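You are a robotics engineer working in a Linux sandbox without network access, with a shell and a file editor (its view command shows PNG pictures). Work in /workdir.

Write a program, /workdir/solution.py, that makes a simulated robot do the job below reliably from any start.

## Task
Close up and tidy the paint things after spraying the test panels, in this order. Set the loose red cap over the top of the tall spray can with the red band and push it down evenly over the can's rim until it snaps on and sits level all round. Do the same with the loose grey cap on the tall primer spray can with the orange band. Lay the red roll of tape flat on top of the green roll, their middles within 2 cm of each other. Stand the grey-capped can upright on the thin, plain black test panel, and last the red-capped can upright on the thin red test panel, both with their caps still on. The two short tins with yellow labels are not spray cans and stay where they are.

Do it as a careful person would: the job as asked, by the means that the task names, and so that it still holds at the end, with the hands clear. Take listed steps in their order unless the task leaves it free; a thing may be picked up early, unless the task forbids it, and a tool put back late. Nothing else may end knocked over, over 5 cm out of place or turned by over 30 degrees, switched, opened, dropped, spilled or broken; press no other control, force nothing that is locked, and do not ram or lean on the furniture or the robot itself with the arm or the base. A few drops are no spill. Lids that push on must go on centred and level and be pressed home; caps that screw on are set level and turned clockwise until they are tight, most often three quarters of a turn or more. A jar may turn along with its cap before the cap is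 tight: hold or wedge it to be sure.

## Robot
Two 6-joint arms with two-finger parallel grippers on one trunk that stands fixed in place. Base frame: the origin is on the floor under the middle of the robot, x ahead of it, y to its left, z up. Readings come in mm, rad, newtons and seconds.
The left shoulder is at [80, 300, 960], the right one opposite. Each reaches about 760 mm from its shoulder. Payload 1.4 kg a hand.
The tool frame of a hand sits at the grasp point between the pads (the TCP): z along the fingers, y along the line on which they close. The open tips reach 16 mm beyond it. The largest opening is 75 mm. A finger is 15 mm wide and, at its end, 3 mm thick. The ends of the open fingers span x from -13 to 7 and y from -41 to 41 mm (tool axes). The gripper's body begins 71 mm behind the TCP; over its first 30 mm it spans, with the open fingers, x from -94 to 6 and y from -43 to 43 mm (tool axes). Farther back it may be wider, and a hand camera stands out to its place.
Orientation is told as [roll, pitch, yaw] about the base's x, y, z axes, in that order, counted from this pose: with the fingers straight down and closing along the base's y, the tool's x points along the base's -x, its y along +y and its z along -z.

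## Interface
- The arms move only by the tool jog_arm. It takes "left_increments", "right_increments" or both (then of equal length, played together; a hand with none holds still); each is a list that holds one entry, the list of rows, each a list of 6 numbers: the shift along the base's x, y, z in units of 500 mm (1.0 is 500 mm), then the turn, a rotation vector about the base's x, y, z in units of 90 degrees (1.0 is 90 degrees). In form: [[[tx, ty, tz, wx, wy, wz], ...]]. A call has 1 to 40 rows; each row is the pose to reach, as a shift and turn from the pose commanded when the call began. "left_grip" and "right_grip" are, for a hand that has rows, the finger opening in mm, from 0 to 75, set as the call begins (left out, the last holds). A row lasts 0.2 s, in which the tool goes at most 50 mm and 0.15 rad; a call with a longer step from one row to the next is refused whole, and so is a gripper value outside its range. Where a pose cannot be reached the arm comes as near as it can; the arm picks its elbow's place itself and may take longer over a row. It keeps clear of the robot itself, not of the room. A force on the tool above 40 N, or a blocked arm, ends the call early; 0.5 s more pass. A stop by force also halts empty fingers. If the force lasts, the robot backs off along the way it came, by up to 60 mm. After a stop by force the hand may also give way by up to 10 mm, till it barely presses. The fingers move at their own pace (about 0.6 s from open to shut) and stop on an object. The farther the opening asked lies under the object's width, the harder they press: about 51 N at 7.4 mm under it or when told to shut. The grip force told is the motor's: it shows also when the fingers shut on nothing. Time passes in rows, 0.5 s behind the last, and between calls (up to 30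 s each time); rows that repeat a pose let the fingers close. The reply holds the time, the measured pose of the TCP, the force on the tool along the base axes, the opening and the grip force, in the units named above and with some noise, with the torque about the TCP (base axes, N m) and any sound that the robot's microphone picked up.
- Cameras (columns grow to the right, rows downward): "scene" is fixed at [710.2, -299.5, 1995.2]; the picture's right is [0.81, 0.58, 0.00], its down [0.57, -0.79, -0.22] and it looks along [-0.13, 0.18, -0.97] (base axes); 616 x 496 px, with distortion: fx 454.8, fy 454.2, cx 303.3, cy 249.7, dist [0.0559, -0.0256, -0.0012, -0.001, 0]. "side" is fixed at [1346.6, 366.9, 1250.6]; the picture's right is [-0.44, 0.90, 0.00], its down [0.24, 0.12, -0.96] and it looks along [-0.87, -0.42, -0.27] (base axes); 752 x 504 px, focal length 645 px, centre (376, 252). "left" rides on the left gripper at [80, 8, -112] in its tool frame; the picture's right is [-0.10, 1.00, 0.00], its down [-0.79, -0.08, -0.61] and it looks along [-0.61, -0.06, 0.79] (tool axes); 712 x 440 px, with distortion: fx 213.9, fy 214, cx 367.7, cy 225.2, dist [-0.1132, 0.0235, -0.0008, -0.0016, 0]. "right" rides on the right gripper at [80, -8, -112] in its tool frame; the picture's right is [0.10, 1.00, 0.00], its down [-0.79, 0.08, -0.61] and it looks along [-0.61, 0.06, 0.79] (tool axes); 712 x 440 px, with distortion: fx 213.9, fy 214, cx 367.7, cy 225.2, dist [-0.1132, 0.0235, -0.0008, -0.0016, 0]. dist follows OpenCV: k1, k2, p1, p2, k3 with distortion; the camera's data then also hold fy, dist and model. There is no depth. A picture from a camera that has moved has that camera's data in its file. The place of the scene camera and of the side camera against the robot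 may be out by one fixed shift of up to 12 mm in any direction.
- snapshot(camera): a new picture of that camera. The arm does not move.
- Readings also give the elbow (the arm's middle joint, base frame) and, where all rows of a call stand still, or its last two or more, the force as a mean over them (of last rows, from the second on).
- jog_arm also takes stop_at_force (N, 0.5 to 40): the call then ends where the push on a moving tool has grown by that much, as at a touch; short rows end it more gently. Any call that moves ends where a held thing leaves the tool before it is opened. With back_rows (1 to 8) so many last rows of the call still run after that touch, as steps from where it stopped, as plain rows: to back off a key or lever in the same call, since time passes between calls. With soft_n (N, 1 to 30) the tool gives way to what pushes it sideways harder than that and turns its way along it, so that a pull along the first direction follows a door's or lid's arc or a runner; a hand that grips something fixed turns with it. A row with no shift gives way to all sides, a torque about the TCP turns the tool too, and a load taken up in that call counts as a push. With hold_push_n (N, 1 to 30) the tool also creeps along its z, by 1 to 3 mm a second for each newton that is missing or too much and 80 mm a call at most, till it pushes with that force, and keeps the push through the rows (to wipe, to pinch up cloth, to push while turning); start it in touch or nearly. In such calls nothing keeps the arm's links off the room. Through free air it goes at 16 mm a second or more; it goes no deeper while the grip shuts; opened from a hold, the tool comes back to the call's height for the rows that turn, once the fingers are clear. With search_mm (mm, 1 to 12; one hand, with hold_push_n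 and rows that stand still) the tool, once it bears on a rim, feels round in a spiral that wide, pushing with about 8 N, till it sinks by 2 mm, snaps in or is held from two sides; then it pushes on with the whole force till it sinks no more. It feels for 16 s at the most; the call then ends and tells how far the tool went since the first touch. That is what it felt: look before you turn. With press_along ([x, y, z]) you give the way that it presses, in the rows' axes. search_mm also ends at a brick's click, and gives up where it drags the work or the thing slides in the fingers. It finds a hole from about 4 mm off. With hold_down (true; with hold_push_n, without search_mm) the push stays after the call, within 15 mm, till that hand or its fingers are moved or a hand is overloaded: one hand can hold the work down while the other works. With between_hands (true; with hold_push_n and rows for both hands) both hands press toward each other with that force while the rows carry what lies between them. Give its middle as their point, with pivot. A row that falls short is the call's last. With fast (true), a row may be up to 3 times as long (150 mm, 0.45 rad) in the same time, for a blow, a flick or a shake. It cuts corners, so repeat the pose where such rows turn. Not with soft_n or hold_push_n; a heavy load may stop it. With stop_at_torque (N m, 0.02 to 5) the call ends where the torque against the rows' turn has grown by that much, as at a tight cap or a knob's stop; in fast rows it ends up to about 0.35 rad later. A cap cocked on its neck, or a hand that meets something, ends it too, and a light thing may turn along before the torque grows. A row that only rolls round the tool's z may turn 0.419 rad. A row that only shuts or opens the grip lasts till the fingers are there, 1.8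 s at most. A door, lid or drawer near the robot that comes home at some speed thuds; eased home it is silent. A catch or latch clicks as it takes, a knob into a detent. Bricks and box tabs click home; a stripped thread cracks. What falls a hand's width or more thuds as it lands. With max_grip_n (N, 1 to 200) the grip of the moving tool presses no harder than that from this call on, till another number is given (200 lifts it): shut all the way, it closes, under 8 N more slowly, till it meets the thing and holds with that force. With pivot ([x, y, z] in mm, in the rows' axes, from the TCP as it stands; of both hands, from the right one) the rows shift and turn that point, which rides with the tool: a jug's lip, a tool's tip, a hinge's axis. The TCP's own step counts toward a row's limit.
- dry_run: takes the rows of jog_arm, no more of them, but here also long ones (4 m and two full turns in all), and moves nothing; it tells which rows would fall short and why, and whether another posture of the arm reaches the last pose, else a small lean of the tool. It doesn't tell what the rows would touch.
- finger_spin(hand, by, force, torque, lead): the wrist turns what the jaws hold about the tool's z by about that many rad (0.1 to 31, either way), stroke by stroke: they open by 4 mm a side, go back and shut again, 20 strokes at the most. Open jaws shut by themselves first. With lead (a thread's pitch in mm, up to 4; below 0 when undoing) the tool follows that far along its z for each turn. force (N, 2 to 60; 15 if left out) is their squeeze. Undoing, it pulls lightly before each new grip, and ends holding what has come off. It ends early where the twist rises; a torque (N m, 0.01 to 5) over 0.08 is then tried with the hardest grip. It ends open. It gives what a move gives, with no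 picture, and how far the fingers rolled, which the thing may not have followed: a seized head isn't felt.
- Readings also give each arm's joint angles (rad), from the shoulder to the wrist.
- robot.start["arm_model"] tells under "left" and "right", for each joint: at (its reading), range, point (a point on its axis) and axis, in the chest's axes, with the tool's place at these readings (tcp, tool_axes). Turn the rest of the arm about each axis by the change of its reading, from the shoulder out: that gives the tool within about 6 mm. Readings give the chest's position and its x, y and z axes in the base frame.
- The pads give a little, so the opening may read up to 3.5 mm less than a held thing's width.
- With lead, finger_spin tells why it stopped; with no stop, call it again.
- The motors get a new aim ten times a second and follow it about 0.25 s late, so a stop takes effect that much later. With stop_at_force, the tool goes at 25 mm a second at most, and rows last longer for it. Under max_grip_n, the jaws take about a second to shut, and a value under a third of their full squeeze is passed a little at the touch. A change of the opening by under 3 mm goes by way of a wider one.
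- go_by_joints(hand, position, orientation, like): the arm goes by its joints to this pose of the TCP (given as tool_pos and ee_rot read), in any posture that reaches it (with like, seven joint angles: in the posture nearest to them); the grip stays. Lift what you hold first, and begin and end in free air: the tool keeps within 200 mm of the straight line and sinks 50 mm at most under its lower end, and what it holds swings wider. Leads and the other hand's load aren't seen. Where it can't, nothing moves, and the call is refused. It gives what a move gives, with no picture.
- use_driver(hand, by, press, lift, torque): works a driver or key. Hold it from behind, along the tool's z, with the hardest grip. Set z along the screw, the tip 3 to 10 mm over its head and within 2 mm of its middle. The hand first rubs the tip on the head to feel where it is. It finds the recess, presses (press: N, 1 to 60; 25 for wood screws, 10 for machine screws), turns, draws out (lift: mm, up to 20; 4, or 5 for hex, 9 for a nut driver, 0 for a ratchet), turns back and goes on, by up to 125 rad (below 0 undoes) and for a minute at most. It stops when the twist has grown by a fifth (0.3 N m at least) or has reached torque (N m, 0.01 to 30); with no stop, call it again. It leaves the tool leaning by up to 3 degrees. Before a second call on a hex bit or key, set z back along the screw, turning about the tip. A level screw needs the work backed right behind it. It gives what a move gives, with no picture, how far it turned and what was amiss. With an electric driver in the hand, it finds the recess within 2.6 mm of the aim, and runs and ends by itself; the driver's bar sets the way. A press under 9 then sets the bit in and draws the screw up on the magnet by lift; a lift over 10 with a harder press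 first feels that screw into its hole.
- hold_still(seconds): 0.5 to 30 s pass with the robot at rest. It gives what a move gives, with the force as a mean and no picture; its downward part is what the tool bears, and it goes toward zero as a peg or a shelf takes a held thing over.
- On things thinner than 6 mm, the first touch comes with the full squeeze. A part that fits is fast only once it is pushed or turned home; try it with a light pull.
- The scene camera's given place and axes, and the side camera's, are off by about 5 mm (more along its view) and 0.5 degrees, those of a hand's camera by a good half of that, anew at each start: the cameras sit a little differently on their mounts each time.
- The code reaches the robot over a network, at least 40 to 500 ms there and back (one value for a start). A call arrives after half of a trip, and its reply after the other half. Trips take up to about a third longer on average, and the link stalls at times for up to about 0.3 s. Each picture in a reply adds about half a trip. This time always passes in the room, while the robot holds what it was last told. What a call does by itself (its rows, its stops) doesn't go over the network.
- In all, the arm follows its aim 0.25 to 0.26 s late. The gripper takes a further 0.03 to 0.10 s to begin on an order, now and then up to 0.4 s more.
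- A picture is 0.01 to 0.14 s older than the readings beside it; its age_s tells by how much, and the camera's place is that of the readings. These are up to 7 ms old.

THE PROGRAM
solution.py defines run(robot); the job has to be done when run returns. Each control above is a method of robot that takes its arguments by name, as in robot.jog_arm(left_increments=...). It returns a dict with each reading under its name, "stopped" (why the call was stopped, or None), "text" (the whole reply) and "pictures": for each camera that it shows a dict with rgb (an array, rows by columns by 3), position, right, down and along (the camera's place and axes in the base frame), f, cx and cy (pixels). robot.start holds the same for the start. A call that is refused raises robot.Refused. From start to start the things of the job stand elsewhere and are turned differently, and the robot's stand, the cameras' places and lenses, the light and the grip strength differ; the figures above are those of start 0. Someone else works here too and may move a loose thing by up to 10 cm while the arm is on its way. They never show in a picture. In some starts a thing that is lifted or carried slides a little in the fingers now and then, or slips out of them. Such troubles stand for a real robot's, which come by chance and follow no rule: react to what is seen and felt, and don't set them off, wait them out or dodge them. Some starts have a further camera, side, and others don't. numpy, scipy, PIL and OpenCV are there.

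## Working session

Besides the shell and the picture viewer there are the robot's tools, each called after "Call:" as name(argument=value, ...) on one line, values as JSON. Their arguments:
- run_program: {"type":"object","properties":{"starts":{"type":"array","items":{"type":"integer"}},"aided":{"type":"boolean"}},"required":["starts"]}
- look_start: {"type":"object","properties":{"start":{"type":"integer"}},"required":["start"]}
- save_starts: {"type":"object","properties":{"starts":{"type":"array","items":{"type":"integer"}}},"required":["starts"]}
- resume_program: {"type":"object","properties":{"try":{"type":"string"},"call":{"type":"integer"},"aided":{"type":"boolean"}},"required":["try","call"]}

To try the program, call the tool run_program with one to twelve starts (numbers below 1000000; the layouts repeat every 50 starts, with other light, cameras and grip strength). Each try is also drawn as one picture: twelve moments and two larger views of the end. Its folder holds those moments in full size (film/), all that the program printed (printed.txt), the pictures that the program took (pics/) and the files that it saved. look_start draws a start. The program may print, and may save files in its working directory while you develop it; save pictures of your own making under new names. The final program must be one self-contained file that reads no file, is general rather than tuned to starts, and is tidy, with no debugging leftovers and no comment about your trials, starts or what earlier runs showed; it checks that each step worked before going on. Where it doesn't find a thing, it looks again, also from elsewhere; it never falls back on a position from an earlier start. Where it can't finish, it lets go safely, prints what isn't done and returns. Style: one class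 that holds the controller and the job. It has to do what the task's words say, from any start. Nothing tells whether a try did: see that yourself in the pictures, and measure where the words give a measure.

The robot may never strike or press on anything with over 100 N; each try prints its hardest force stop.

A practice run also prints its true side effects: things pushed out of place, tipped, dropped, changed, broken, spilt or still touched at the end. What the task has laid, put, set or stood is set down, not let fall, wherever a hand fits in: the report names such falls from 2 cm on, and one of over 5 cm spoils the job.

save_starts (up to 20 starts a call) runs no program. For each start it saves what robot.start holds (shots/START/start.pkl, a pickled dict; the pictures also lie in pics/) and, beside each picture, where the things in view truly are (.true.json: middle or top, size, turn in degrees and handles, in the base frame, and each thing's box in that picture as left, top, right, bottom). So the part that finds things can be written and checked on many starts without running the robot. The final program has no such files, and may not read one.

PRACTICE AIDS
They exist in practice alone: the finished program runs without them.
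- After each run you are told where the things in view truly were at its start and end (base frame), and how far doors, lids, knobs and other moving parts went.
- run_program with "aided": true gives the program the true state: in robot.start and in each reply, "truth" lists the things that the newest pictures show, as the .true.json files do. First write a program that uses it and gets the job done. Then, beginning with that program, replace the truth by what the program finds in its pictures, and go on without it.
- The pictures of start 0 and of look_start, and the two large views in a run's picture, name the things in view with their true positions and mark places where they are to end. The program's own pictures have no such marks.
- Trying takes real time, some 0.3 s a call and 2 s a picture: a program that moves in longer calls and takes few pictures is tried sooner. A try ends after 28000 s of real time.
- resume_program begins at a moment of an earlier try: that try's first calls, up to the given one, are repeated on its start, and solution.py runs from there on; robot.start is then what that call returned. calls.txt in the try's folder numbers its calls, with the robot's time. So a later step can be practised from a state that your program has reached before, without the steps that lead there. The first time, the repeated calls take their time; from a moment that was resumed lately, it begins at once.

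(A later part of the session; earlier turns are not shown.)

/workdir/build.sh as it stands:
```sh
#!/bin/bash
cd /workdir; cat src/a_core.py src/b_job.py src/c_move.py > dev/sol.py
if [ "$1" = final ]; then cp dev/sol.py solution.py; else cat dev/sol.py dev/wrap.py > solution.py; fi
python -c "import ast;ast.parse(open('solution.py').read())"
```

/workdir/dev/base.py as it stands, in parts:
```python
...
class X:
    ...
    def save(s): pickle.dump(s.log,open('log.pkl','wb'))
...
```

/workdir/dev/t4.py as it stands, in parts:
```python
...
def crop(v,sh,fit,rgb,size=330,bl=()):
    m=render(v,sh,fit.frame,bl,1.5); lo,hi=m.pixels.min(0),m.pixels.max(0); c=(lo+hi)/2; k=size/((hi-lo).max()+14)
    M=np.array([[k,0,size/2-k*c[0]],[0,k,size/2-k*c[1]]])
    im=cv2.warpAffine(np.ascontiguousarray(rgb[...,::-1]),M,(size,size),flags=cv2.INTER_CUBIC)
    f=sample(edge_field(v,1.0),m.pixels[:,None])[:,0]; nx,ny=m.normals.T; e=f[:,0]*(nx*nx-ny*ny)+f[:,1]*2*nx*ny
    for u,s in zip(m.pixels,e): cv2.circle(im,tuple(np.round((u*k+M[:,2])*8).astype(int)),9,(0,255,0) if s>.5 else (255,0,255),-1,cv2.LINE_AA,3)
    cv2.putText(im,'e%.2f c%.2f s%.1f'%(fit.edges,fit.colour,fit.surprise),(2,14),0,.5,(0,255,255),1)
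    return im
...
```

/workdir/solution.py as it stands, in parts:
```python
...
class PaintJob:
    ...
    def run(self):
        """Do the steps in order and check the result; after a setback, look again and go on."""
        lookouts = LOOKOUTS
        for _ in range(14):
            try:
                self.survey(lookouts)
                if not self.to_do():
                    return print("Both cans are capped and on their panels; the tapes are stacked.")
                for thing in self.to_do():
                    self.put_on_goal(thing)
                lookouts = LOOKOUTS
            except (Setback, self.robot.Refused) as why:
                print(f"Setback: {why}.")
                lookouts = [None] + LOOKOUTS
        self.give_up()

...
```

Call:
run_program(starts=[85,86,88,89,57,100,103,107,118,102,129,128])

```text
start 85: the program ran to its end; ended at 488 s after 203 calls; force stops 0; side effects: none; picture: runs/037_start85/film.png
truly, at the start (base frame, mm): spray can middle [600.0, 108.0, 939.0], turned -29.0 degrees; spray can middle [582.0, -58.0, 939.0], turned -115.0 degrees; insulating tape middle [480.0, -429.0, 859.0], turned 137.0 degrees; insulating tape middle [460.0, -203.0, 859.0], turned 73.0 degrees; paint test panel middle [626.0, -392.0, 852.0], turned -78.0 degrees; paint test panel middle [583.0, 466.0, 852.0], turned 36.0 degrees; small wax polish tin middle [620.0, 250.0, 886.0], turned -90.0 degrees; lid middle [620.0, 250.0, 948.0], turned -90.0 degrees; small wax polish tin middle [620.0, -170.0, 886.0], turned -90.0 degrees; lid middle [620.0, -170.0, 948.0], turned -90.0 degrees; calibration tile middle [720.0, 440.0, 854.0], turned -88.0 degrees; read button middle [735.0, 542.0, 919.0], slid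 to -0.0 (shut 0.0, open 3.0); gloss meter middle [735.0, 570.0, 883.0], turned -90.0 degrees; orange polishing pad middle [826.0, -296.0, 969.0], turned -90.0 degrees; yellow backing plate middle [826.0, -296.0, 985.0], turned to 0.0 degrees (shut 0.0, open 360.0)
truly, at the end (base frame, mm): spray can middle [584.0, 467.0, 944.0], turned 8.0 degrees; spray can middle [626.0, -392.0, 944.0], turned -144.0 degrees; insulating tape middle [457.0, -203.0, 878.0], turned 167.0 degrees; insulating tape middle [460.0, -203.0, 859.0], turned 73.0 degrees; paint test panel middle [626.0, -392.0, 852.0], turned -78.0 degrees; paint test panel middle [583.0, 466.0, 852.0], turned 36.0 degrees; lid middle [626.0, -392.0, 1028.0], turned -106.0 degrees; lid middle [584.0, 467.0, 1028.0], turned -65.0 degrees; small wax polish tin middle [620.0, 250.0, 886.0], turned -90.0 degrees; small wax polish tin middle [620.0, -170.0, 886.0], turned -90.0 degrees
truly, parts that move: read button slides from 0 (shut) to 3 (open) mm: -0 at the start, -0 to -0 on the way, -0 at the end; yellow backing plate turns from 0 (shut) to 360 (open) degrees: 0 at the start, 0 to 0 on the way, 0 at the end; clear button slides from 0 (shut) to 3 (open) mm: -0 at the start, -0 to -0 on the way, -0 at the end; speed dial turns from 0 (shut) to 100 (open) degrees: 50 at the start, 50 to 50 on the way, 50 at the end; polisher switch slides from 0 (shut) to 10 (open) mm: -0 at the start, -0 to -0 on the way, -0 at the end; lamp test button slides from 0 (shut) to 3 (open) mm: -0 at the start, -0 to -0 on the way, -0 at the end
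Setback: the grey can has slid down in the fingers.
Setback: the red can has slid down in the fingers.
Both cans are capped and on their panels; the tapes are stacked.

start 86: the program ran to its end; ended at 420 s after 174 calls; force stops 0; side effects: none; picture: runs/037_start86/film.png
truly, at the start (base frame, mm): spray can middle [652.0, 54.0, 939.0], turned 54.0 degrees; spray can middle [638.0, -134.0, 939.0], turned 5.0 degrees; insulating tape middle [544.0, -349.0, 859.0], turned -94.0 degrees; insulating tape middle [496.0, -195.0, 859.0], turned -7.0 degrees; paint test panel middle [705.0, -447.0, 852.0], turned 159.0 degrees; paint test panel middle [586.0, 306.0, 852.0], turned 170.0 degrees; small wax polish tin middle [670.0, -220.0, 886.0], turned -90.0 degrees; small wax polish tin middle [670.0, 200.0, 886.0], turned -90.0 degrees; lid middle [670.0, -220.0, 948.0], turned -90.0 degrees; lid middle [670.0, 200.0, 948.0], turned -90.0 degrees; calibration tile middle [770.0, 390.0, 854.0], turned -88.0 degrees; read button middle [785.0, 492.0, 919.0], slid to -0.0 (shut 0.0, open 3.0); gloss meter middle [785.0, 520.0, 883.0], turned -90.0 degrees
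truly, at the end (base frame, mm): spray can middle [587.0, 307.0, 944.0], turned 78.0 degrees; spray can middle [696.0, -445.0, 944.0], turned 8.0 degrees; insulating tape middle [494.0, -194.0, 878.0], turned -74.0 degrees; insulating tape middle [496.0, -195.0, 859.0], turned -7.0 degrees; paint test panel middle [705.0, -447.0, 852.0], turned 159.0 degrees; paint test panel middle [586.0, 306.0, 852.0], turned 170.0 degrees; lid middle [587.0, 307.0, 1028.0], turned -79.0 degrees; small wax polish tin middle [670.0, 200.0, 886.0], turned -90.0 degrees; small wax polish tin middle [670.0, -220.0, 886.0], turned -90.0 degrees; lid middle [696.0, -445.0, 1028.0], turned -103.0 degrees
truly, parts that move: read button slides from 0 (shut) to 3 (open) mm: -0 at the start, -0 to -0 on the way, -0 at the end; clear button slides from 0 (shut) to 3 (open) mm: -0 at the start, -0 to -0 on the way, -0 at the end; emergency stop slides from 0 (shut) to 6 (open) mm: 0 at the start, 0 to 0 on the way, 0 at the end; yellow backing plate turns from 0 (shut) to 360 (open) degrees: 0 at the start, 0 to 0 on the way, 0 at the end; speed dial turns from 0 (shut) to 100 (open) degrees: 50 at the start, 50 to 50 on the way, 50 at the end
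Both cans are capped and on their panels; the tapes are stacked.

start 88: the program ran to its end; ended at 453 s after 181 calls; force stops 0; side effects: none; picture: runs/037_start88/film.png
truly, at the start (base frame, mm): spray can middle [544.0, 126.0, 939.0], turned -127.0 degrees; spray can middle [617.0, -50.0, 939.0], turned -37.0 degrees; insulating tape middle [458.0, -383.0, 859.0], turned -109.0 degrees; insulating tape middle [493.0, -187.0, 859.0], turned -26.0 degrees; paint test panel middle [640.0, -369.0, 852.0], turned -122.0 degrees; paint test panel middle [584.0, 509.0, 852.0], turned 77.0 degrees; small wax polish tin middle [620.0, 250.0, 886.0], turned -90.0 degrees; lid middle [620.0, 250.0, 948.0], turned -90.0 degrees; small wax polish tin middle [620.0, -170.0, 886.0], turned -90.0 degrees; lid middle [620.0, -170.0, 948.0], turned -90.0 degrees; calibration tile middle [720.0, 440.0, 854.0], turned -88.0 degrees; read button middle [735.0, 542.0, 919.0], slid to -0.0 (shut 0.0, open 3.0); gloss meter middle [735.0, 570.0, 883.0], turned -90.0 degrees; orange polishing pad middle [826.0, -296.0, 969.0], turned -90.0 degrees; yellow backing plate middle [826.0, -296.0, 985.0], turned to 0.0 degrees (shut 0.0, open 360.0)
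truly, at the end (base frame, mm): spray can middle [585.0, 511.0, 944.0], turned -86.0 degrees; spray can middle [639.0, -370.0, 944.0], turned -60.0 degrees; insulating tape middle [490.0, -188.0, 878.0], turned -83.0 degrees; insulating tape middle [493.0, -187.0, 859.0], turned -26.0 degrees; paint test panel middle [640.0, -369.0, 852.0], turned -122.0 degrees; paint test panel middle [584.0, 509.0, 852.0], turned 77.0 degrees; lid middle [639.0, -370.0, 1028.0], turned -105.0 degrees; small wax polish tin middle [620.0, 250.0, 886.0], turned -90.0 degrees; lid middle [585.0, 511.0, 1028.0], turned -64.0 degrees; small wax polish tin middle [620.0, -170.0, 886.0], turned -90.0 degrees
truly, parts that move: read button slides from 0 (shut) to 3 (open) mm: -0 at the start, -0 to -0 on the way, -0 at the end; yellow backing plate turns from 0 (shut) to 360 (open) degrees: 0 at the start, 0 to 0 on the way, 0 at the end; clear button slides from 0 (shut) to 3 (open) mm: -0 at the start, -0 to -0 on the way, -0 at the end; emergency stop slides from 0 (shut) to 6 (open) mm: 0 at the start, 0 to 0 on the way, 0 at the end; speed dial turns from 0 (shut) to 100 (open) degrees: 50 at the start, 50 to 50 on the way, 50 at the end; polisher switch slides from 0 (shut) to 10 (open) mm: -0 at the start, -0 to -0 on the way, -0 at the end; lamp test button slides from 0 (shut) to 3 (open) mm: -0 at the start, -0 to -0 on the way, -0 at the end
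Setback: the red can has slid down in the fingers.
Both cans are capped and on their panels; the tapes are stacked.

start 89: the program ran to its end; ended at 456 s after 188 calls; force stops 0; side effects: none; picture: runs/037_start89/film.png
truly, at the start (base frame, mm): spray can middle [601.0, -11.0, 939.0], turned 110.0 degrees; spray can middle [459.0, -82.0, 939.0], turned 164.0 degrees; insulating tape middle [466.0, -418.0, 859.0], turned 123.0 degrees; insulating tape middle [437.0, -288.0, 859.0], turned 3.0 degrees; paint test panel middle [596.0, -401.0, 852.0], turned -82.0 degrees; paint test panel middle [555.0, 320.0, 852.0], turned -114.0 degrees; small wax polish tin middle [570.0, -220.0, 886.0], turned -90.0 degrees; small wax polish tin middle [570.0, 200.0, 886.0], turned -90.0 degrees; lid middle [570.0, -220.0, 948.0], turned -90.0 degrees; lid middle [570.0, 200.0, 948.0], turned -90.0 degrees; calibration tile middle [670.0, 390.0, 854.0], turned -88.0 degrees; read button middle [685.0, 492.0, 919.0], slid to -0.0 (shut 0.0, open 3.0); gloss meter middle [685.0, 520.0, 883.0], turned -90.0 degrees; orange polishing pad middle [776.0, -346.0, 969.0], turned -90.0 degrees; yellow backing plate middle [776.0, -346.0, 985.0], turned to 0.0 degrees (shut 0.0, open 360.0); rotary polisher middle [779.0, -339.0, 1076.0], turned -121.0 degrees
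truly, at the end (base frame, mm): spray can middle [556.0, 321.0, 944.0], turned 143.0 degrees; spray can middle [595.0, -401.0, 944.0], turned 125.0 degrees; insulating tape middle [436.0, -287.0, 878.0], turned 141.0 degrees; insulating tape middle [437.0, -288.0, 859.0], turned 3.0 degrees; paint test panel middle [596.0, -401.0, 852.0], turned -81.0 degrees; paint test panel middle [555.0, 320.0, 852.0], turned -114.0 degrees; lid middle [556.0, 321.0, 1028.0], turned -77.0 degrees; lid middle [595.0, -401.0, 1028.0], turned -110.0 degrees; small wax polish tin middle [570.0, 200.0, 886.0], turned -90.0 degrees; small wax polish tin middle [570.0, -220.0, 886.0], turned -90.0 degrees; calibration tile middle [670.0, 390.0, 854.0], turned -88.0 degrees; rotary polisher middle [779.0, -339.0, 1076.0], turned -121.0 degrees; read button middle [685.0, 492.0, 919.0], slid to -0.0 (shut 0.0, open 3.0); battery pack middle [774.0, -345.0, 1172.0], turned -121.0 degrees
truly, parts that move: read button slides from 0 (shut) to 3 (open) mm: -0 at the start, -0 to -0 on the way, -0 at the end; yellow backing plate turns from 0 (shut) to 360 (open) degrees: 0 at the start, 0 to 0 on the way, 0 at the end; clear button slides from 0 (shut) to 3 (open) mm: -0 at the start, -0 to -0 on the way, -0 at the end; speed dial turns from 0 (shut) to 100 (open) degrees: 50 at the start, 50 to 50 on the way, 50 at the end; emergency stop slides from 0 (shut) to 6 (open) mm: 0 at the start, 0 to 0 on the way, 0 at the end
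Both cans are capped and on their panels; the tapes are stacked.

start 57: the program ran to its end; ended at 504 s after 207 calls; force stops 0; side effects: none; picture: runs/037_start57/film.png
truly, at the start (base frame, mm): spray can middle [690.0, 140.0, 939.0], turned 167.0 degrees; spray can middle [659.0, 7.0, 939.0], turned -179.0 degrees; insulating tape middle [591.0, -395.0, 859.0], turned 113.0 degrees; insulating tape middle [583.0, -253.0, 859.0], turned -101.0 degrees; paint test panel middle [705.0, -383.0, 852.0], turned -116.0 degrees; paint test panel middle [663.0, 400.0, 852.0], turned 60.0 degrees; small wax polish tin middle [670.0, 250.0, 886.0], turned -90.0 degrees; lid middle [670.0, 250.0, 948.0], turned -90.0 degrees; small wax polish tin middle [670.0, -170.0, 886.0], turned -90.0 degrees; lid middle [670.0, -170.0, 948.0], turned -90.0 degrees; calibration tile middle [770.0, 440.0, 854.0], turned -88.0 degrees
truly, at the end (base frame, mm): spray can middle [666.0, 400.0, 944.0], turned -169.0 degrees; spray can middle [705.0, -384.0, 944.0], turned 146.0 degrees; insulating tape middle [582.0, -253.0, 878.0], turned 85.0 degrees; insulating tape middle [583.0, -253.0, 859.0], turned -101.0 degrees; paint test panel middle [705.0, -383.0, 852.0], turned -116.0 degrees; paint test panel middle [663.0, 400.0, 852.0], turned 60.0 degrees; lid middle [666.0, 400.0, 1028.0], turned -75.0 degrees; small wax polish tin middle [670.0, 250.0, 886.0], turned -90.0 degrees; lid middle [705.0, -384.0, 1028.0], turned -110.0 degrees; small wax polish tin middle [670.0, -170.0, 886.0], turned -90.0 degrees
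truly, parts that move: read button slides from 0 (shut) to 3 (open) mm: -0 at the start, -0 to -0 on the way, -0 at the end; clear button slides from 0 (shut) to 3 (open) mm: -0 at the start, -0 to -0 on the way, -0 at the end; emergency stop slides from 0 (shut) to 6 (open) mm: 0 at the start, 0 to 0 on the way, 0 at the end; yellow backing plate turns from 0 (shut) to 360 (open) degrees: 0 at the start, 0 to 0 on the way, 0 at the end; speed dial turns from 0 (shut) to 100 (open) degrees: 50 at the start, 50 to 50 on the way, 50 at the end; polisher switch slides from 0 (shut) to 10 (open) mm: -0 at the start, -0 to -0 on the way, -0 at the end; lamp test button slides from 0 (shut) to 3 (open) mm: -0 at the start, -0 to -0 on the way, -0 at the end
Setback: the red tape is not seen where it was.
Both cans are capped and on their panels; the tapes are stacked.

start 100: the program ran to its end; ended at 965 s after 392 calls; force stops 0; side effects: none; picture: runs/037_start100/film.png
truly, at the start (base frame, mm): spray can middle [714.0, 69.0, 939.0], turned 106.0 degrees; spray can middle [597.0, -19.0, 939.0], turned -171.0 degrees; insulating tape middle [533.0, -380.0, 859.0], turned 70.0 degrees; insulating tape middle [543.0, -201.0, 859.0], turned -98.0 degrees; paint test panel middle [653.0, -497.0, 852.0], turned -28.0 degrees; paint test panel middle [668.0, 305.0, 852.0], turned 6.0 degrees; small wax polish tin middle [670.0, -220.0, 886.0], turned -90.0 degrees; small wax polish tin middle [670.0, 200.0, 886.0], turned -90.0 degrees; lid middle [670.0, -220.0, 948.0], turned -90.0 degrees; lid middle [670.0, 200.0, 948.0], turned -90.0 degrees; calibration tile middle [770.0, 390.0, 854.0], turned -88.0 degrees; read button middle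 [785.0, 492.0, 919.0], slid to -0.0 (shut 0.0, open 3.0); gloss meter middle [785.0, 520.0, 883.0], turned -90.0 degrees
truly, at the end (base frame, mm): spray can middle [714.0, 69.0, 939.0], turned 106.0 degrees; spray can middle [593.0, -17.0, 939.0], turned -166.0 degrees; insulating tape middle [533.0, -380.0, 859.0], turned 70.0 degrees; insulating tape middle [543.0, -201.0, 859.0], turned -98.0 degrees; paint test panel middle [653.0, -497.0, 852.0], turned -28.0 degrees; paint test panel middle [668.0, 305.0, 852.0], turned 6.0 degrees; lid middle [670.0, -220.0, 948.0], turned -90.0 degrees; lid middle [664.0, 199.0, 948.0], turned -88.0 degrees; small wax polish tin middle [670.0, -220.0, 886.0], turned -90.0 degrees; small wax polish tin middle [670.0, 200.0, 886.0], turned -90.0 degrees
truly, parts that move: read button slides from 0 (shut) to 3 (open) mm: -0 at the start, -0 to -0 on the way, -0 at the end; clear button slides from 0 (shut) to 3 (open) mm: -0 at the start, -0 to -0 on the way, -0 at the end; emergency stop slides from 0 (shut) to 6 (open) mm: 0 at the start, 0 to 0 on the way, 0 at the end; yellow backing plate turns from 0 (shut) to 360 (open) degrees: 0 at the start, 0 to 0 on the way, 0 at the end
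Setback: the red cap has not snapped on.
Setback: the red cap has not snapped on.
Setback: the red cap has not snapped on.
Setback: the red cap has not snapped on.
Setback: the red cap has not snapped on.
Setback: the red cap has not snapped on.
Setback: the red cap has not snapped on.
Setback: the red cap has not snapped on.
Setback: the red cap has not snapped on.
Setback: the red cap has not snapped on.
Setback: the red cap has not snapped on.
Setback: the red can is not seen where it was.
Setback: the red cap has not snapped on.
Setback: the red cap has not snapped on.
Not done: the red cap is not on the red can.
Not done: the grey cap is not on the grey can.
Not done: the red tape is not on the green tape.
Not done: the grey can is not on the black panel.
Not done: the red can is not on the red panel.

start 103: the program ran to its end; ended at 428 s after 179 calls; force stops 0; side effects: none; picture: runs/037_start103/film.png
truly, at the start (base frame, mm): spray can middle [541.0, 83.0, 939.0], turned -179.0 degrees; spray can middle [520.0, -32.0, 939.0], turned -118.0 degrees; insulating tape middle [470.0, -483.0, 859.0], turned 45.0 degrees; insulating tape middle [479.0, -354.0, 859.0], turned -51.0 degrees; paint test panel middle [605.0, -341.0, 852.0], turned -12.0 degrees; paint test panel middle [529.0, 462.0, 852.0], turned 6.0 degrees; small wax polish tin middle [570.0, -220.0, 886.0], turned -90.0 degrees; small wax polish tin middle [570.0, 200.0, 886.0], turned -90.0 degrees; lid middle [570.0, -220.0, 948.0], turned -90.0 degrees; lid middle [570.0, 200.0, 948.0], turned -90.0 degrees; calibration tile middle [670.0, 390.0, 854.0], turned -88.0 degrees; read button middle [685.0, 492.0, 919.0], slid to -0.0 (shut 0.0, open 3.0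); gloss meter middle [685.0, 520.0, 883.0], turned -90.0 degrees; orange polishing pad middle [776.0, -346.0, 969.0], turned -90.0 degrees; yellow backing plate middle [776.0, -346.0, 985.0], turned to 0.0 degrees (shut 0.0, open 360.0); rotary polisher middle [779.0, -339.0, 1076.0], turned -121.0 degrees
truly, at the end (base frame, mm): spray can middle [532.0, 463.0, 944.0], turned -137.0 degrees; spray can middle [605.0, -342.0, 944.0], turned -177.0 degrees; insulating tape middle [476.0, -354.0, 878.0], turned 62.0 degrees; insulating tape middle [479.0, -354.0, 859.0], turned -51.0 degrees; paint test panel middle [605.0, -341.0, 852.0], turned -12.0 degrees; paint test panel middle [529.0, 462.0, 852.0], turned 6.0 degrees; lid middle [532.0, 463.0, 1028.0], turned -61.0 degrees; lid middle [605.0, -342.0, 1028.0], turned -128.0 degrees; small wax polish tin middle [570.0, 200.0, 886.0], turned -90.0 degrees; small wax polish tin middle [570.0, -220.0, 886.0], turned -90.0 degrees; calibration tile middle [670.0, 390.0, 854.0], turned -88.0 degrees; read button middle [685.0, 492.0, 919.0], slid to -0.0 (shut 0.0, open 3.0)
truly, parts that move: read button slides from 0 (shut) to 3 (open) mm: -0 at the start, -0 to -0 on the way, -0 at the end; yellow backing plate turns from 0 (shut) to 360 (open) degrees: 0 at the start, 0 to 0 on the way, 0 at the end; clear button slides from 0 (shut) to 3 (open) mm: -0 at the start, -0 to -0 on the way, -0 at the end; lamp test button slides from 0 (shut) to 3 (open) mm: -0 at the start, -0 to -0 on the way, -0 at the end
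Both cans are capped and on their panels; the tapes are stacked.

start 107: the program ran to its end; ended at 502 s after 174 calls; force stops 0; side effects: none; picture: runs/037_start107/film.png
truly, at the start (base frame, mm): spray can middle [690.0, 140.0, 939.0], turned 167.0 degrees; spray can middle [659.0, 7.0, 939.0], turned -179.0 degrees; insulating tape middle [591.0, -395.0, 859.0], turned 113.0 degrees; insulating tape middle [583.0, -253.0, 859.0], turned -101.0 degrees; paint test panel middle [705.0, -383.0, 852.0], turned -116.0 degrees; paint test panel middle [663.0, 400.0, 852.0], turned 60.0 degrees; small wax polish tin middle [670.0, 250.0, 886.0], turned -90.0 degrees; lid middle [670.0, 250.0, 948.0], turned -90.0 degrees; small wax polish tin middle [670.0, -170.0, 886.0], turned -90.0 degrees; lid middle [670.0, -170.0, 948.0], turned -90.0 degrees; calibration tile middle [770.0, 440.0, 854.0], turned -88.0 degrees
truly, at the end (base frame, mm): spray can middle [668.0, 402.0, 944.0], turned -164.0 degrees; spray can middle [707.0, -383.0, 944.0], turned 146.0 degrees; insulating tape middle [582.0, -252.0, 878.0], turned 129.0 degrees; insulating tape middle [583.0, -253.0, 859.0], turned -101.0 degrees; paint test panel middle [705.0, -383.0, 852.0], turned -116.0 degrees; paint test panel middle [663.0, 400.0, 852.0], turned 60.0 degrees; lid middle [668.0, 402.0, 1028.0], turned -68.0 degrees; small wax polish tin middle [670.0, 250.0, 886.0], turned -90.0 degrees; lid middle [707.0, -383.0, 1028.0], turned -110.0 degrees; small wax polish tin middle [670.0, -170.0, 886.0], turned -90.0 degrees
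truly, parts that move: read button slides from 0 (shut) to 3 (open) mm: -0 at the start, -0 to -0 on the way, -0 at the end; clear button slides from 0 (shut) to 3 (open) mm: -0 at the start, -0 to -0 on the way, -0 at the end; yellow backing plate turns from 0 (shut) to 360 (open) degrees: 0 at the start, 0 to 0 on the way, 0 at the end; speed dial turns from 0 (shut) to 100 (open) degrees: 50 at the start, 50 to 50 on the way, 50 at the end; emergency stop slides from 0 (shut) to 6 (open) mm: 0 at the start, 0 to 0 on the way, 0 at the end; lamp test button slides from 0 (shut) to 3 (open) mm: -0 at the start, -0 to -0 on the way, -0 at the end
Both cans are capped and on their panels; the tapes are stacked.

start 118: the program ran to its end; ended at 426 s after 184 calls; force stops 0; side effects: none; picture: runs/037_start118/film.png
truly, at the start (base frame, mm): spray can middle [667.0, 149.0, 939.0], turned -117.0 degrees; spray can middle [608.0, 20.0, 939.0], turned -20.0 degrees; insulating tape middle [664.0, -301.0, 859.0], turned 131.0 degrees; insulating tape middle [536.0, -342.0, 859.0], turned 72.0 degrees; paint test panel middle [689.0, -450.0, 852.0], turned 161.0 degrees; paint test panel middle [577.0, 383.0, 852.0], turned 27.0 degrees; small wax polish tin middle [670.0, 250.0, 886.0], turned -90.0 degrees; lid middle [670.0, 250.0, 948.0], turned -90.0 degrees; small wax polish tin middle [670.0, -170.0, 886.0], turned -90.0 degrees; lid middle [670.0, -170.0, 948.0], turned -90.0 degrees; calibration tile middle [770.0, 440.0, 854.0], turned -88.0 degrees
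truly, at the end (base frame, mm): spray can middle [580.0, 381.0, 944.0], turned -95.0 degrees; spray can middle [690.0, -451.0, 944.0], turned -64.0 degrees; insulating tape middle [534.0, -343.0, 878.0], turned 134.0 degrees; insulating tape middle [536.0, -342.0, 859.0], turned 71.0 degrees; paint test panel middle [689.0, -450.0, 852.0], turned 161.0 degrees; paint test panel middle [577.0, 383.0, 852.0], turned 27.0 degrees; lid middle [580.0, 381.0, 1028.0], turned -69.0 degrees; small wax polish tin middle [670.0, 250.0, 886.0], turned -90.0 degrees; small wax polish tin middle [670.0, -170.0, 886.0], turned -90.0 degrees; lid middle [690.0, -451.0, 1028.0], turned -115.0 degrees
truly, parts that move: read button slides from 0 (shut) to 3 (open) mm: -0 at the start, -0 to -0 on the way, -0 at the end; clear button slides from 0 (shut) to 3 (open) mm: -0 at the start, -0 to -0 on the way, -0 at the end; emergency stop slides from 0 (shut) to 6 (open) mm: 0 at the start, 0 to 0 on the way, 0 at the end; yellow backing plate turns from 0 (shut) to 360 (open) degrees: 0 at the start, 0 to 0 on the way, 0 at the end
Both cans are capped and on their panels; the tapes are stacked.

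start 102: the program ran to its end; ended at 529 s after 211 calls; force stops 0; side effects: none; picture: runs/037_start102/film.png
truly, at the start (base frame, mm): spray can middle [624.0, 134.0, 939.0], turned 127.0 degrees; spray can middle [613.0, -36.0, 939.0], turned -103.0 degrees; insulating tape middle [487.0, -339.0, 859.0], turned -8.0 degrees; insulating tape middle [446.0, -160.0, 859.0], turned -5.0 degrees; paint test panel middle [635.0, -323.0, 852.0], turned -166.0 degrees; paint test panel middle [575.0, 368.0, 852.0], turned 176.0 degrees; small wax polish tin middle [620.0, 250.0, 886.0], turned -90.0 degrees; lid middle [620.0, 250.0, 948.0], turned -90.0 degrees; small wax polish tin middle [620.0, -170.0, 886.0], turned -90.0 degrees; lid middle [620.0, -170.0, 948.0], turned -90.0 degrees; calibration tile middle [720.0, 440.0, 854.0], turned -88.0 degrees; read button middle [735.0, 542.0, 919.0], slid to -0.0 (shut 0.0, open 3.0); gloss meter middle [735.0, 570.0, 883.0], turned -90.0 degrees; orange polishing pad middle [826.0, -296.0, 969.0], turned -90.0 degrees; yellow backing plate middle [826.0, -296.0, 985.0], turned to 0.0 degrees (shut 0.0, open 360.0)
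truly, at the end (base frame, mm): spray can middle [576.0, 368.0, 944.0], turned 149.0 degrees; spray can middle [637.0, -323.0, 944.0], turned -119.0 degrees; insulating tape middle [441.0, -162.0, 878.0], turned 16.0 degrees; insulating tape middle [446.0, -160.0, 859.0], turned -4.0 degrees; paint test panel middle [635.0, -323.0, 852.0], turned -166.0 degrees; paint test panel middle [575.0, 368.0, 852.0], turned 176.0 degrees; lid middle [576.0, 368.0, 1028.0], turned -79.0 degrees; lid middle [637.0, -323.0, 1028.0], turned -93.0 degrees; small wax polish tin middle [620.0, 250.0, 886.0], turned -90.0 degrees; small wax polish tin middle [620.0, -170.0, 886.0], turned -90.0 degrees
truly, parts that move: read button slides from 0 (shut) to 3 (open) mm: -0 at the start, -0 to -0 on the way, -0 at the end; yellow backing plate turns from 0 (shut) to 360 (open) degrees: 0 at the start, 0 to 0 on the way, 0 at the end; clear button slides from 0 (shut) to 3 (open) mm: -0 at the start, -0 to -0 on the way, -0 at the end; emergency stop slides from 0 (shut) to 6 (open) mm: 0 at the start, 0 to 0 on the way, 0 at the end; speed dial turns from 0 (shut) to 100 (open) degrees: 50 at the start, 50 to 50 on the way, 50 at the end
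Setback: the grey can has slid down in the fingers.
Setback: the grey can has slid down in the fingers.
Both cans are capped and on their panels; the tapes are stacked.

start 129: the program ran to its end; ended at 720 s after 215 calls; force stops 3, the hardest at 40 N; side effects: tester tin was pushed out of place; picture: runs/037_start129/film.png
truly, at the start (base frame, mm): spray can middle [693.0, -29.0, 939.0], turned 47.0 degrees; spray can middle [718.0, -167.0, 939.0], turned -4.0 degrees; insulating tape middle [582.0, -520.0, 859.0], turned -21.0 degrees; insulating tape middle [519.0, -292.0, 859.0], turned -162.0 degrees; paint test panel middle [680.0, -381.0, 852.0], turned -65.0 degrees; paint test panel middle [660.0, 400.0, 852.0], turned 90.0 degrees; small wax polish tin middle [670.0, -270.0, 886.0], turned -90.0 degrees; lid middle [670.0, -270.0, 948.0], turned -90.0 degrees; small wax polish tin middle [670.0, 150.0, 886.0], turned -90.0 degrees; lid middle [670.0, 150.0, 948.0], turned -90.0 degrees; calibration tile middle [770.0, 340.0, 854.0], turned -88.0 degrees; read button middle [785.0, 442.0, 919.0], slid to -0.0 (shut 0.0, open 3.0); gloss meter middle [785.0, 470.0, 883.0], turned -90.0 degrees
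truly, at the end (base frame, mm): spray can middle [655.0, 151.0, 939.0], turned 61.0 degrees; spray can middle [718.0, -167.0, 939.0], turned -4.0 degrees; insulating tape middle [582.0, -520.0, 859.0], turned -21.0 degrees; insulating tape middle [519.0, -292.0, 859.0], turned -162.0 degrees; paint test panel middle [680.0, -381.0, 852.0], turned -65.0 degrees; paint test panel middle [660.0, 400.0, 852.0], turned 90.0 degrees; lid middle [655.0, 151.0, 1023.0], turned -92.0 degrees; small wax polish tin middle [733.0, 149.0, 886.0], turned -84.0 degrees; calibration tile middle [770.0, 340.0, 854.0], turned -88.0 degrees; read button middle [785.0, 442.0, 919.0], slid to -0.0 (shut 0.0, open 3.0); lid middle [670.0, -270.0, 948.0], turned -90.0 degrees; gloss meter middle [785.0, 470.0, 883.0], turned -90.0 degrees; small wax polish tin middle [670.0, -270.0, 886.0], turned -90.0 degrees
truly, parts that move: read button slides from 0 (shut) to 3 (open) mm: -0 at the start, -0 to -0 on the way, -0 at the end; clear button slides from 0 (shut) to 3 (open) mm: -0 at the start, -0 to -0 on the way, -0 at the end; emergency stop slides from 0 (shut) to 6 (open) mm: 0 at the start, 0 to 0 on the way, 0 at the end; yellow backing plate turns from 0 (shut) to 360 (open) degrees: 0 at the start, 0 to 0 on the way, 0 at the end
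Setback: the left arm stopped in row 4 (left hand): the force on the tool passed its limit at 40 N (the readings are from after the stop); the commanded pose is now the measured one.
Setback: the left arm stopped in row 4 (left hand): the force on the tool passed its limit at 40 N (the readings are from after the stop); the commanded pose is now the measured one.
Setback: the red can is not seen where it was.
Setback: the left hand cannot be lined up.
Setback: the left hand cannot be lined up.
Setback: the left hand cannot be lined up.
Setback: the left arm stopped in row 16 (left hand): the force on the tool passed its limit at 40 N (the readings are from after the stop); the commanded pose is now the measured one.
Setback: the left arm has no free way.
Setback: the left arm has no free way.
Setback: the left arm has no free way.
Setback: the left arm has no free way.
Setback: the left arm has no free way.
Setback: the left arm has no free way.
Setback: the left arm has no free way.
Setback: the left arm has no free way.
Setback: the left arm has no free way.
Not done: the red cap is not on the red can.
Not done: the grey cap is not on the grey can.
Not done: the red tape is not on the green tape.
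Not done: the grey can is not on the black panel.
Not done: the red can is not on the red panel.

start 128: the program ran to its end; ended at 473 s after 177 calls; force stops 0; side effects: none; picture: runs/037_start128/film.png
truly, at the start (base frame, mm): spray can middle [626.0, 13.0, 939.0], turned 143.0 degrees; spray can middle [571.0, -92.0, 939.0], turned 74.0 degrees; insulating tape middle [521.0, -518.0, 859.0], turned 21.0 degrees; insulating tape middle [511.0, -291.0, 859.0], turned 73.0 degrees; paint test panel middle [653.0, -415.0, 852.0], turned 41.0 degrees; paint test panel middle [549.0, 303.0, 852.0], turned 10.0 degrees; small wax polish tin middle [620.0, -220.0, 886.0], turned -90.0 degrees; small wax polish tin middle [620.0, 200.0, 886.0], turned -90.0 degrees; lid middle [620.0, -220.0, 948.0], turned -90.0 degrees; lid middle [620.0, 200.0, 948.0], turned -90.0 degrees; calibration tile middle [720.0, 390.0, 854.0], turned -88.0 degrees; read button middle [735.0, 492.0, 919.0], slid to -0.0 (shut 0.0, open 3.0); gloss meter middle [735.0, 520.0, 883.0], turned -90.0 degrees; orange polishing pad middle [826.0, -346.0, 969.0], turned -90.0 degrees; yellow backing plate middle [826.0, -346.0, 985.0], turned to 0.0 degrees (shut 0.0, open 360.0)
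truly, at the end (base frame, mm): spray can middle [551.0, 303.0, 944.0], turned 171.0 degrees; spray can middle [654.0, -414.0, 944.0], turned 40.0 degrees; insulating tape middle [508.0, -291.0, 878.0], turned 48.0 degrees; insulating tape middle [511.0, -291.0, 859.0], turned 73.0 degrees; paint test panel middle [653.0, -415.0, 852.0], turned 41.0 degrees; paint test panel middle [549.0, 303.0, 852.0], turned 10.0 degrees; lid middle [551.0, 303.0, 1028.0], turned -78.0 degrees; small wax polish tin middle [620.0, 200.0, 886.0], turned -90.0 degrees; lid middle [654.0, -414.0, 1028.0], turned -110.0 degrees; small wax polish tin middle [620.0, -220.0, 886.0], turned -90.0 degrees; calibration tile middle [720.0, 390.0, 854.0], turned -88.0 degrees
truly, parts that move: read button slides from 0 (shut) to 3 (open) mm: -0 at the start, -0 to -0 on the way, -0 at the end; yellow backing plate turns from 0 (shut) to 360 (open) degrees: 0 at the start, 0 to 0 on the way, 0 at the end; clear button slides from 0 (shut) to 3 (open) mm: -0 at the start, -0 to -0 on the way, -0 at the end; speed dial turns from 0 (shut) to 100 (open) degrees: 50 at the start, 50 to 50 on the way, 50 at the end
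Both cans are capped and on their panels; the tapes are stacked.
```

View /workdir/runs/037_start100/film.png

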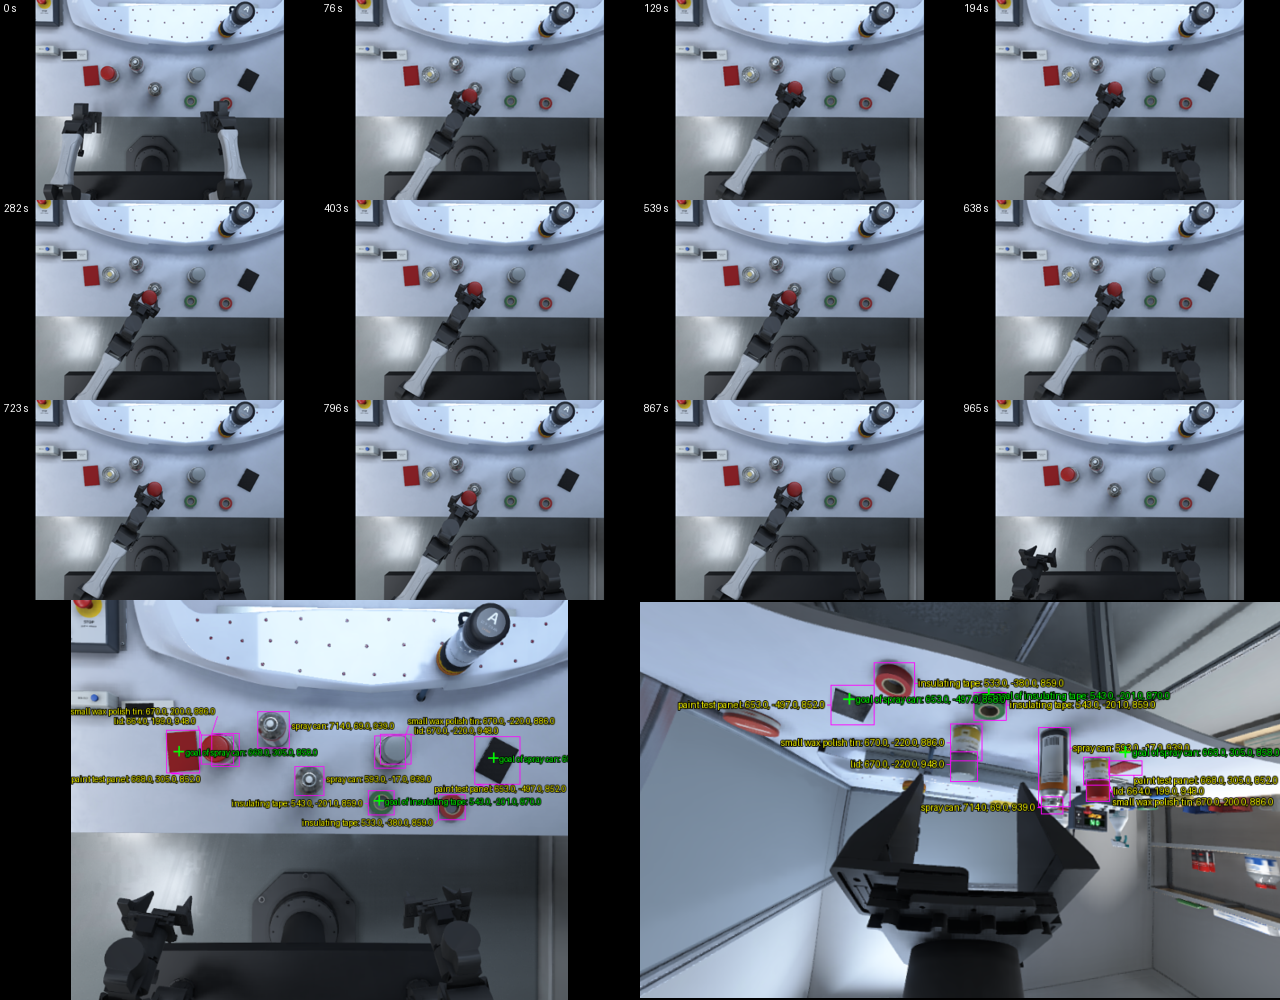

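View /workdir/runs/037_start129/film.png

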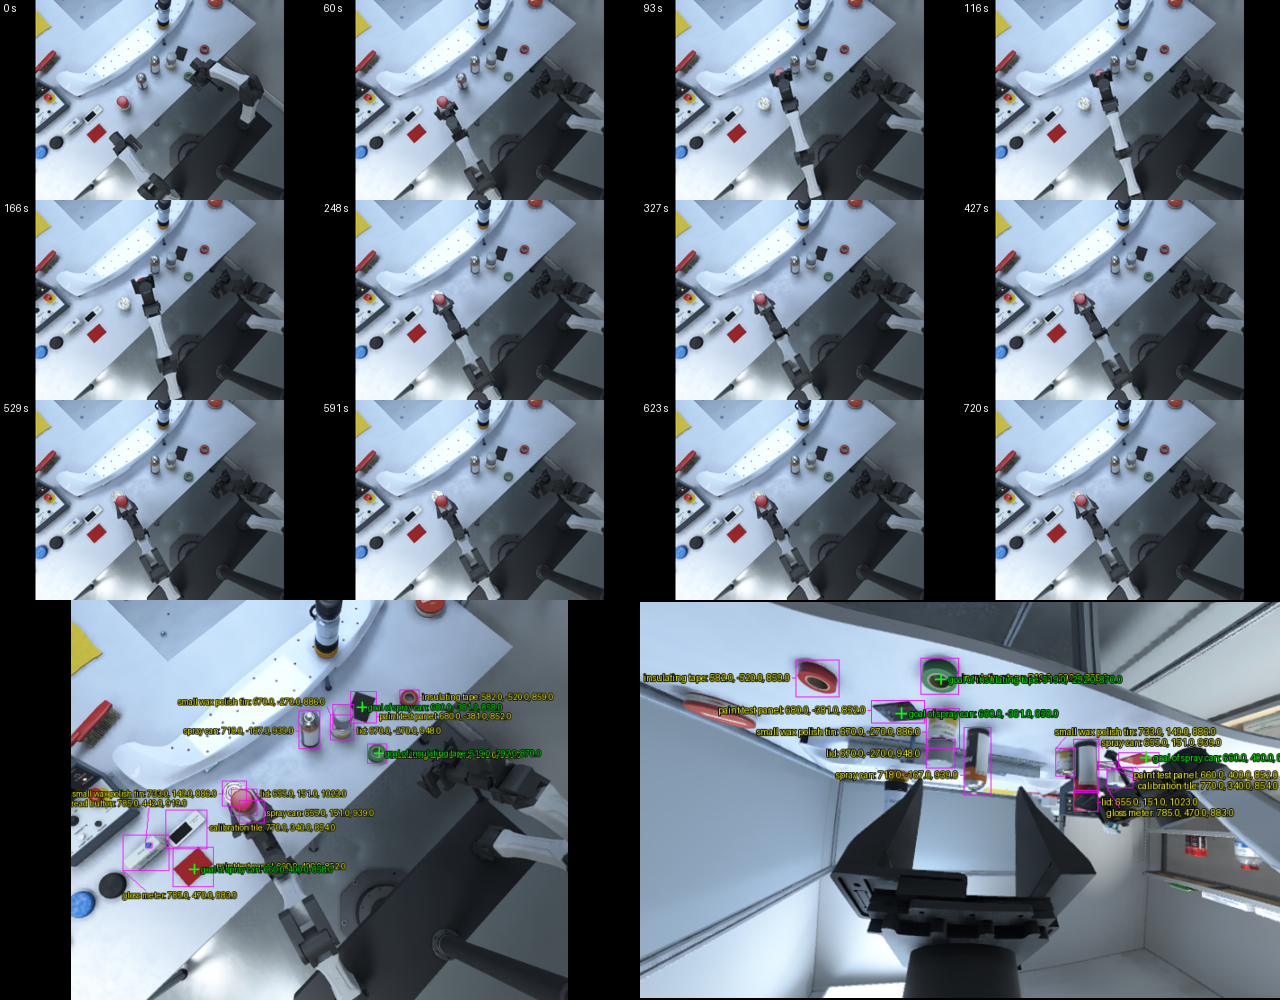

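```bash
cd /workdir; ls runs/037_start100 runs/037_start100/pics | head -30; head -30 runs/037_start129/calls.txt | cut -c1-120
```

```text
runs/037_start100:
calls.txt
film
film.png
pics
printed.txt
solution.py

runs/037_start100/pics:
000_left.json
000_left.png
000_right.json
000_right.png
000_scene.json
000_scene.png
000_side.json
000_side.png
006_scene.json
006_scene.png
007_left.json
007_left.png
008_right.json
008_right.png
011_scene.json
011_scene.png
012_left.json
012_left.png
015_left.json
015_left.png
017_left.json
1 6.6 s jog_arm
2 13.1 s jog_arm
3 15.3 s hold_still
4 15.4 s snapshot
5 15.8 s snapshot
6 16.1 s snapshot
7 52.2 s jog_arm
8 52.4 s snapshot
9 54.3 s snapshot
10 57.1 s jog_arm
11 57.3 s snapshot
12 60.1 s jog_arm
13 60.2 s snapshot
14 63.4 s jog_arm
15 65.1 s jog_arm
16 66.8 s jog_arm
17 67.0 s snapshot
18 74.7 s jog_arm
19 74.9 s snapshot
20 76.5 s snapshot
21 80.7 s jog_arm
22 80.8 s snapshot
23 84.1 s jog_arm
24 85.4 s jog_arm
25 86.7 s jog_arm
26 86.8 s snapshot
27 90.0 s jog_arm
28 91.3 s jog_arm
29 92.6 s jog_arm
30 92.7 s snapshot
```

```bash
cd /workdir; sed -n 30,62p runs/037_start129/calls.txt | tr '\n' ';' | sed 's/ s / /g'; echo; python - <<'E'
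from PIL import Image
ims=[]
for n,box in (('006_scene',(200,140,380,290)),('007_left',(180,90,400,260)),('008_right',(330,90,560,260))):
    im=Image.open(f'runs/037_start100/pics/{n}.png').crop(box); ims.append(im.resize((im.width*450//im.height,450),Image.LANCZOS))
o=Image.new('RGB',(sum(i.width for i in ims),450)); x=0
for i in ims: o.paste(i,(x,0)); x+=i.width
o.save('view/a.png')
E
./build.sh; sed -i 's/for _ in range(14):/for _ in range(2):/' solution.py; cat dev/sv.py | head -40
```

```text
30 92.7 snapshot;31 95.8 jog_arm;32 97.1 jog_arm;33 98.4 jog_arm;34 99.7 jog_arm;35 99.8 snapshot;36 103.6 jog_arm;37 105.2 jog_arm;38 107.3 hold_still;39 107.5 snapshot;40 107.9 snapshot;41 108.2 snapshot;42 115.8 jog_arm;43 118.0 hold_still;44 118.1 snapshot;45 118.5 snapshot;46 118.9 snapshot;47 129.3 jog_arm;48 135.4 jog_arm;49 140.6 jog_arm;50 145.0 jog_arm;51 145.1 snapshot;52 155.7 jog_arm;53 155.8 snapshot;54 157.3 snapshot;55 166.2 hold_still;56 166.4 snapshot;57 166.8 snapshot;58 167.1 snapshot;59 199.3 hold_still;60 199.5 snapshot;61 199.8 snapshot;62 200.2 snapshot;
"""offline survey on logs"""
import sys,glob,time; sys.path.insert(0,'dev')
from ov import *; from sol import *
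from t1 import truth
np.set_printoptions(precision=1,suppress=True,linewidth=200)
cv2.setNumThreads(0)
class Fake:
    def __init__(s,d):
        L=pickle.load(open(d+'/log.pkl','rb')); s.pics={}
        if isinstance(L,tuple):
            calls=L[0]; s.start=dict(calls[0][2])
            for n,(k,a,r) in enumerate(calls[1:],1):
                if len(s.pics)==3: break
                if k=='snapshot': s.pics[a['camera']]=pic(calls,n); s.truth=getattr(s,'truth',[])+[o for o in r.get('truth',[]) if not any(o['name']==p['name'] and norm(np.subtract(o['centre'],p['centre']))<45 for p in getattr(s,'truth',[]))]
                else: s.start.update(r)
        else:
            s.start=dict(L[0][1])
            for t,r in L[1:]:
                if 'left_tool_pos' in r: s.start.update(r)
                else: s.pics.update(r['pictures']); s.truth=getattr(s,'truth',r.get('truth'))
        s.T=truth(s.truth)
        if d.endswith('009_start68'): s.T['red tape'],s.T['green tape']=s.T['green tape'],s.T['red tape']
    def snapshot(s,camera): return {'pictures':{camera:s.pics[camera]}}
def DIRS(): return sorted(glob.glob('runs/009*')+glob.glob('runs/012*')+['runs/011_start2','runs/015_start10','runs/015_start11','runs/015_start9','runs/015_start7']+glob.glob('runs/021_start[12]?'))
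def scores(d):
    fk=Fake(d); j=PaintJob(fk); views=[j.picture(c) for c in('scene','left','right')]; out={}
    for t in j.things.values():
        o=fk.T[t.name.replace(" cap's","")]; j.put_on_map(t,o['centre'],.5,o['yaw']*DEG)
    for v in views:
        for t in j.things.values(): j.track(v,t)
    for t in j.things.values():
        out[t.name]=[(f.edges,f.colour,f.share) if f else (np.nan,)*3 for f in (j.track(v,t) for v in views)]
    return out
if __name__=='__main__':
    from multiprocessing import Pool
    D=DIRS(); R=Pool(2).map(scores,D); np.set_printoptions(precision=2)
    for k in R[0]:
        A=np.array([r[k] for r in R]); A[A[...,2]<.5]=np.nan
        print('%-15s'%k,*['%s e%s c%s |'%(c,np.nanpercentile(A[:,i,0],[0,15,50]),np.nanpercentile(A[:,i,1],[0,15,50])) for i,c in enumerate('slr')])
    print(R[D.index('runs/012_start7')]['red can'])
```

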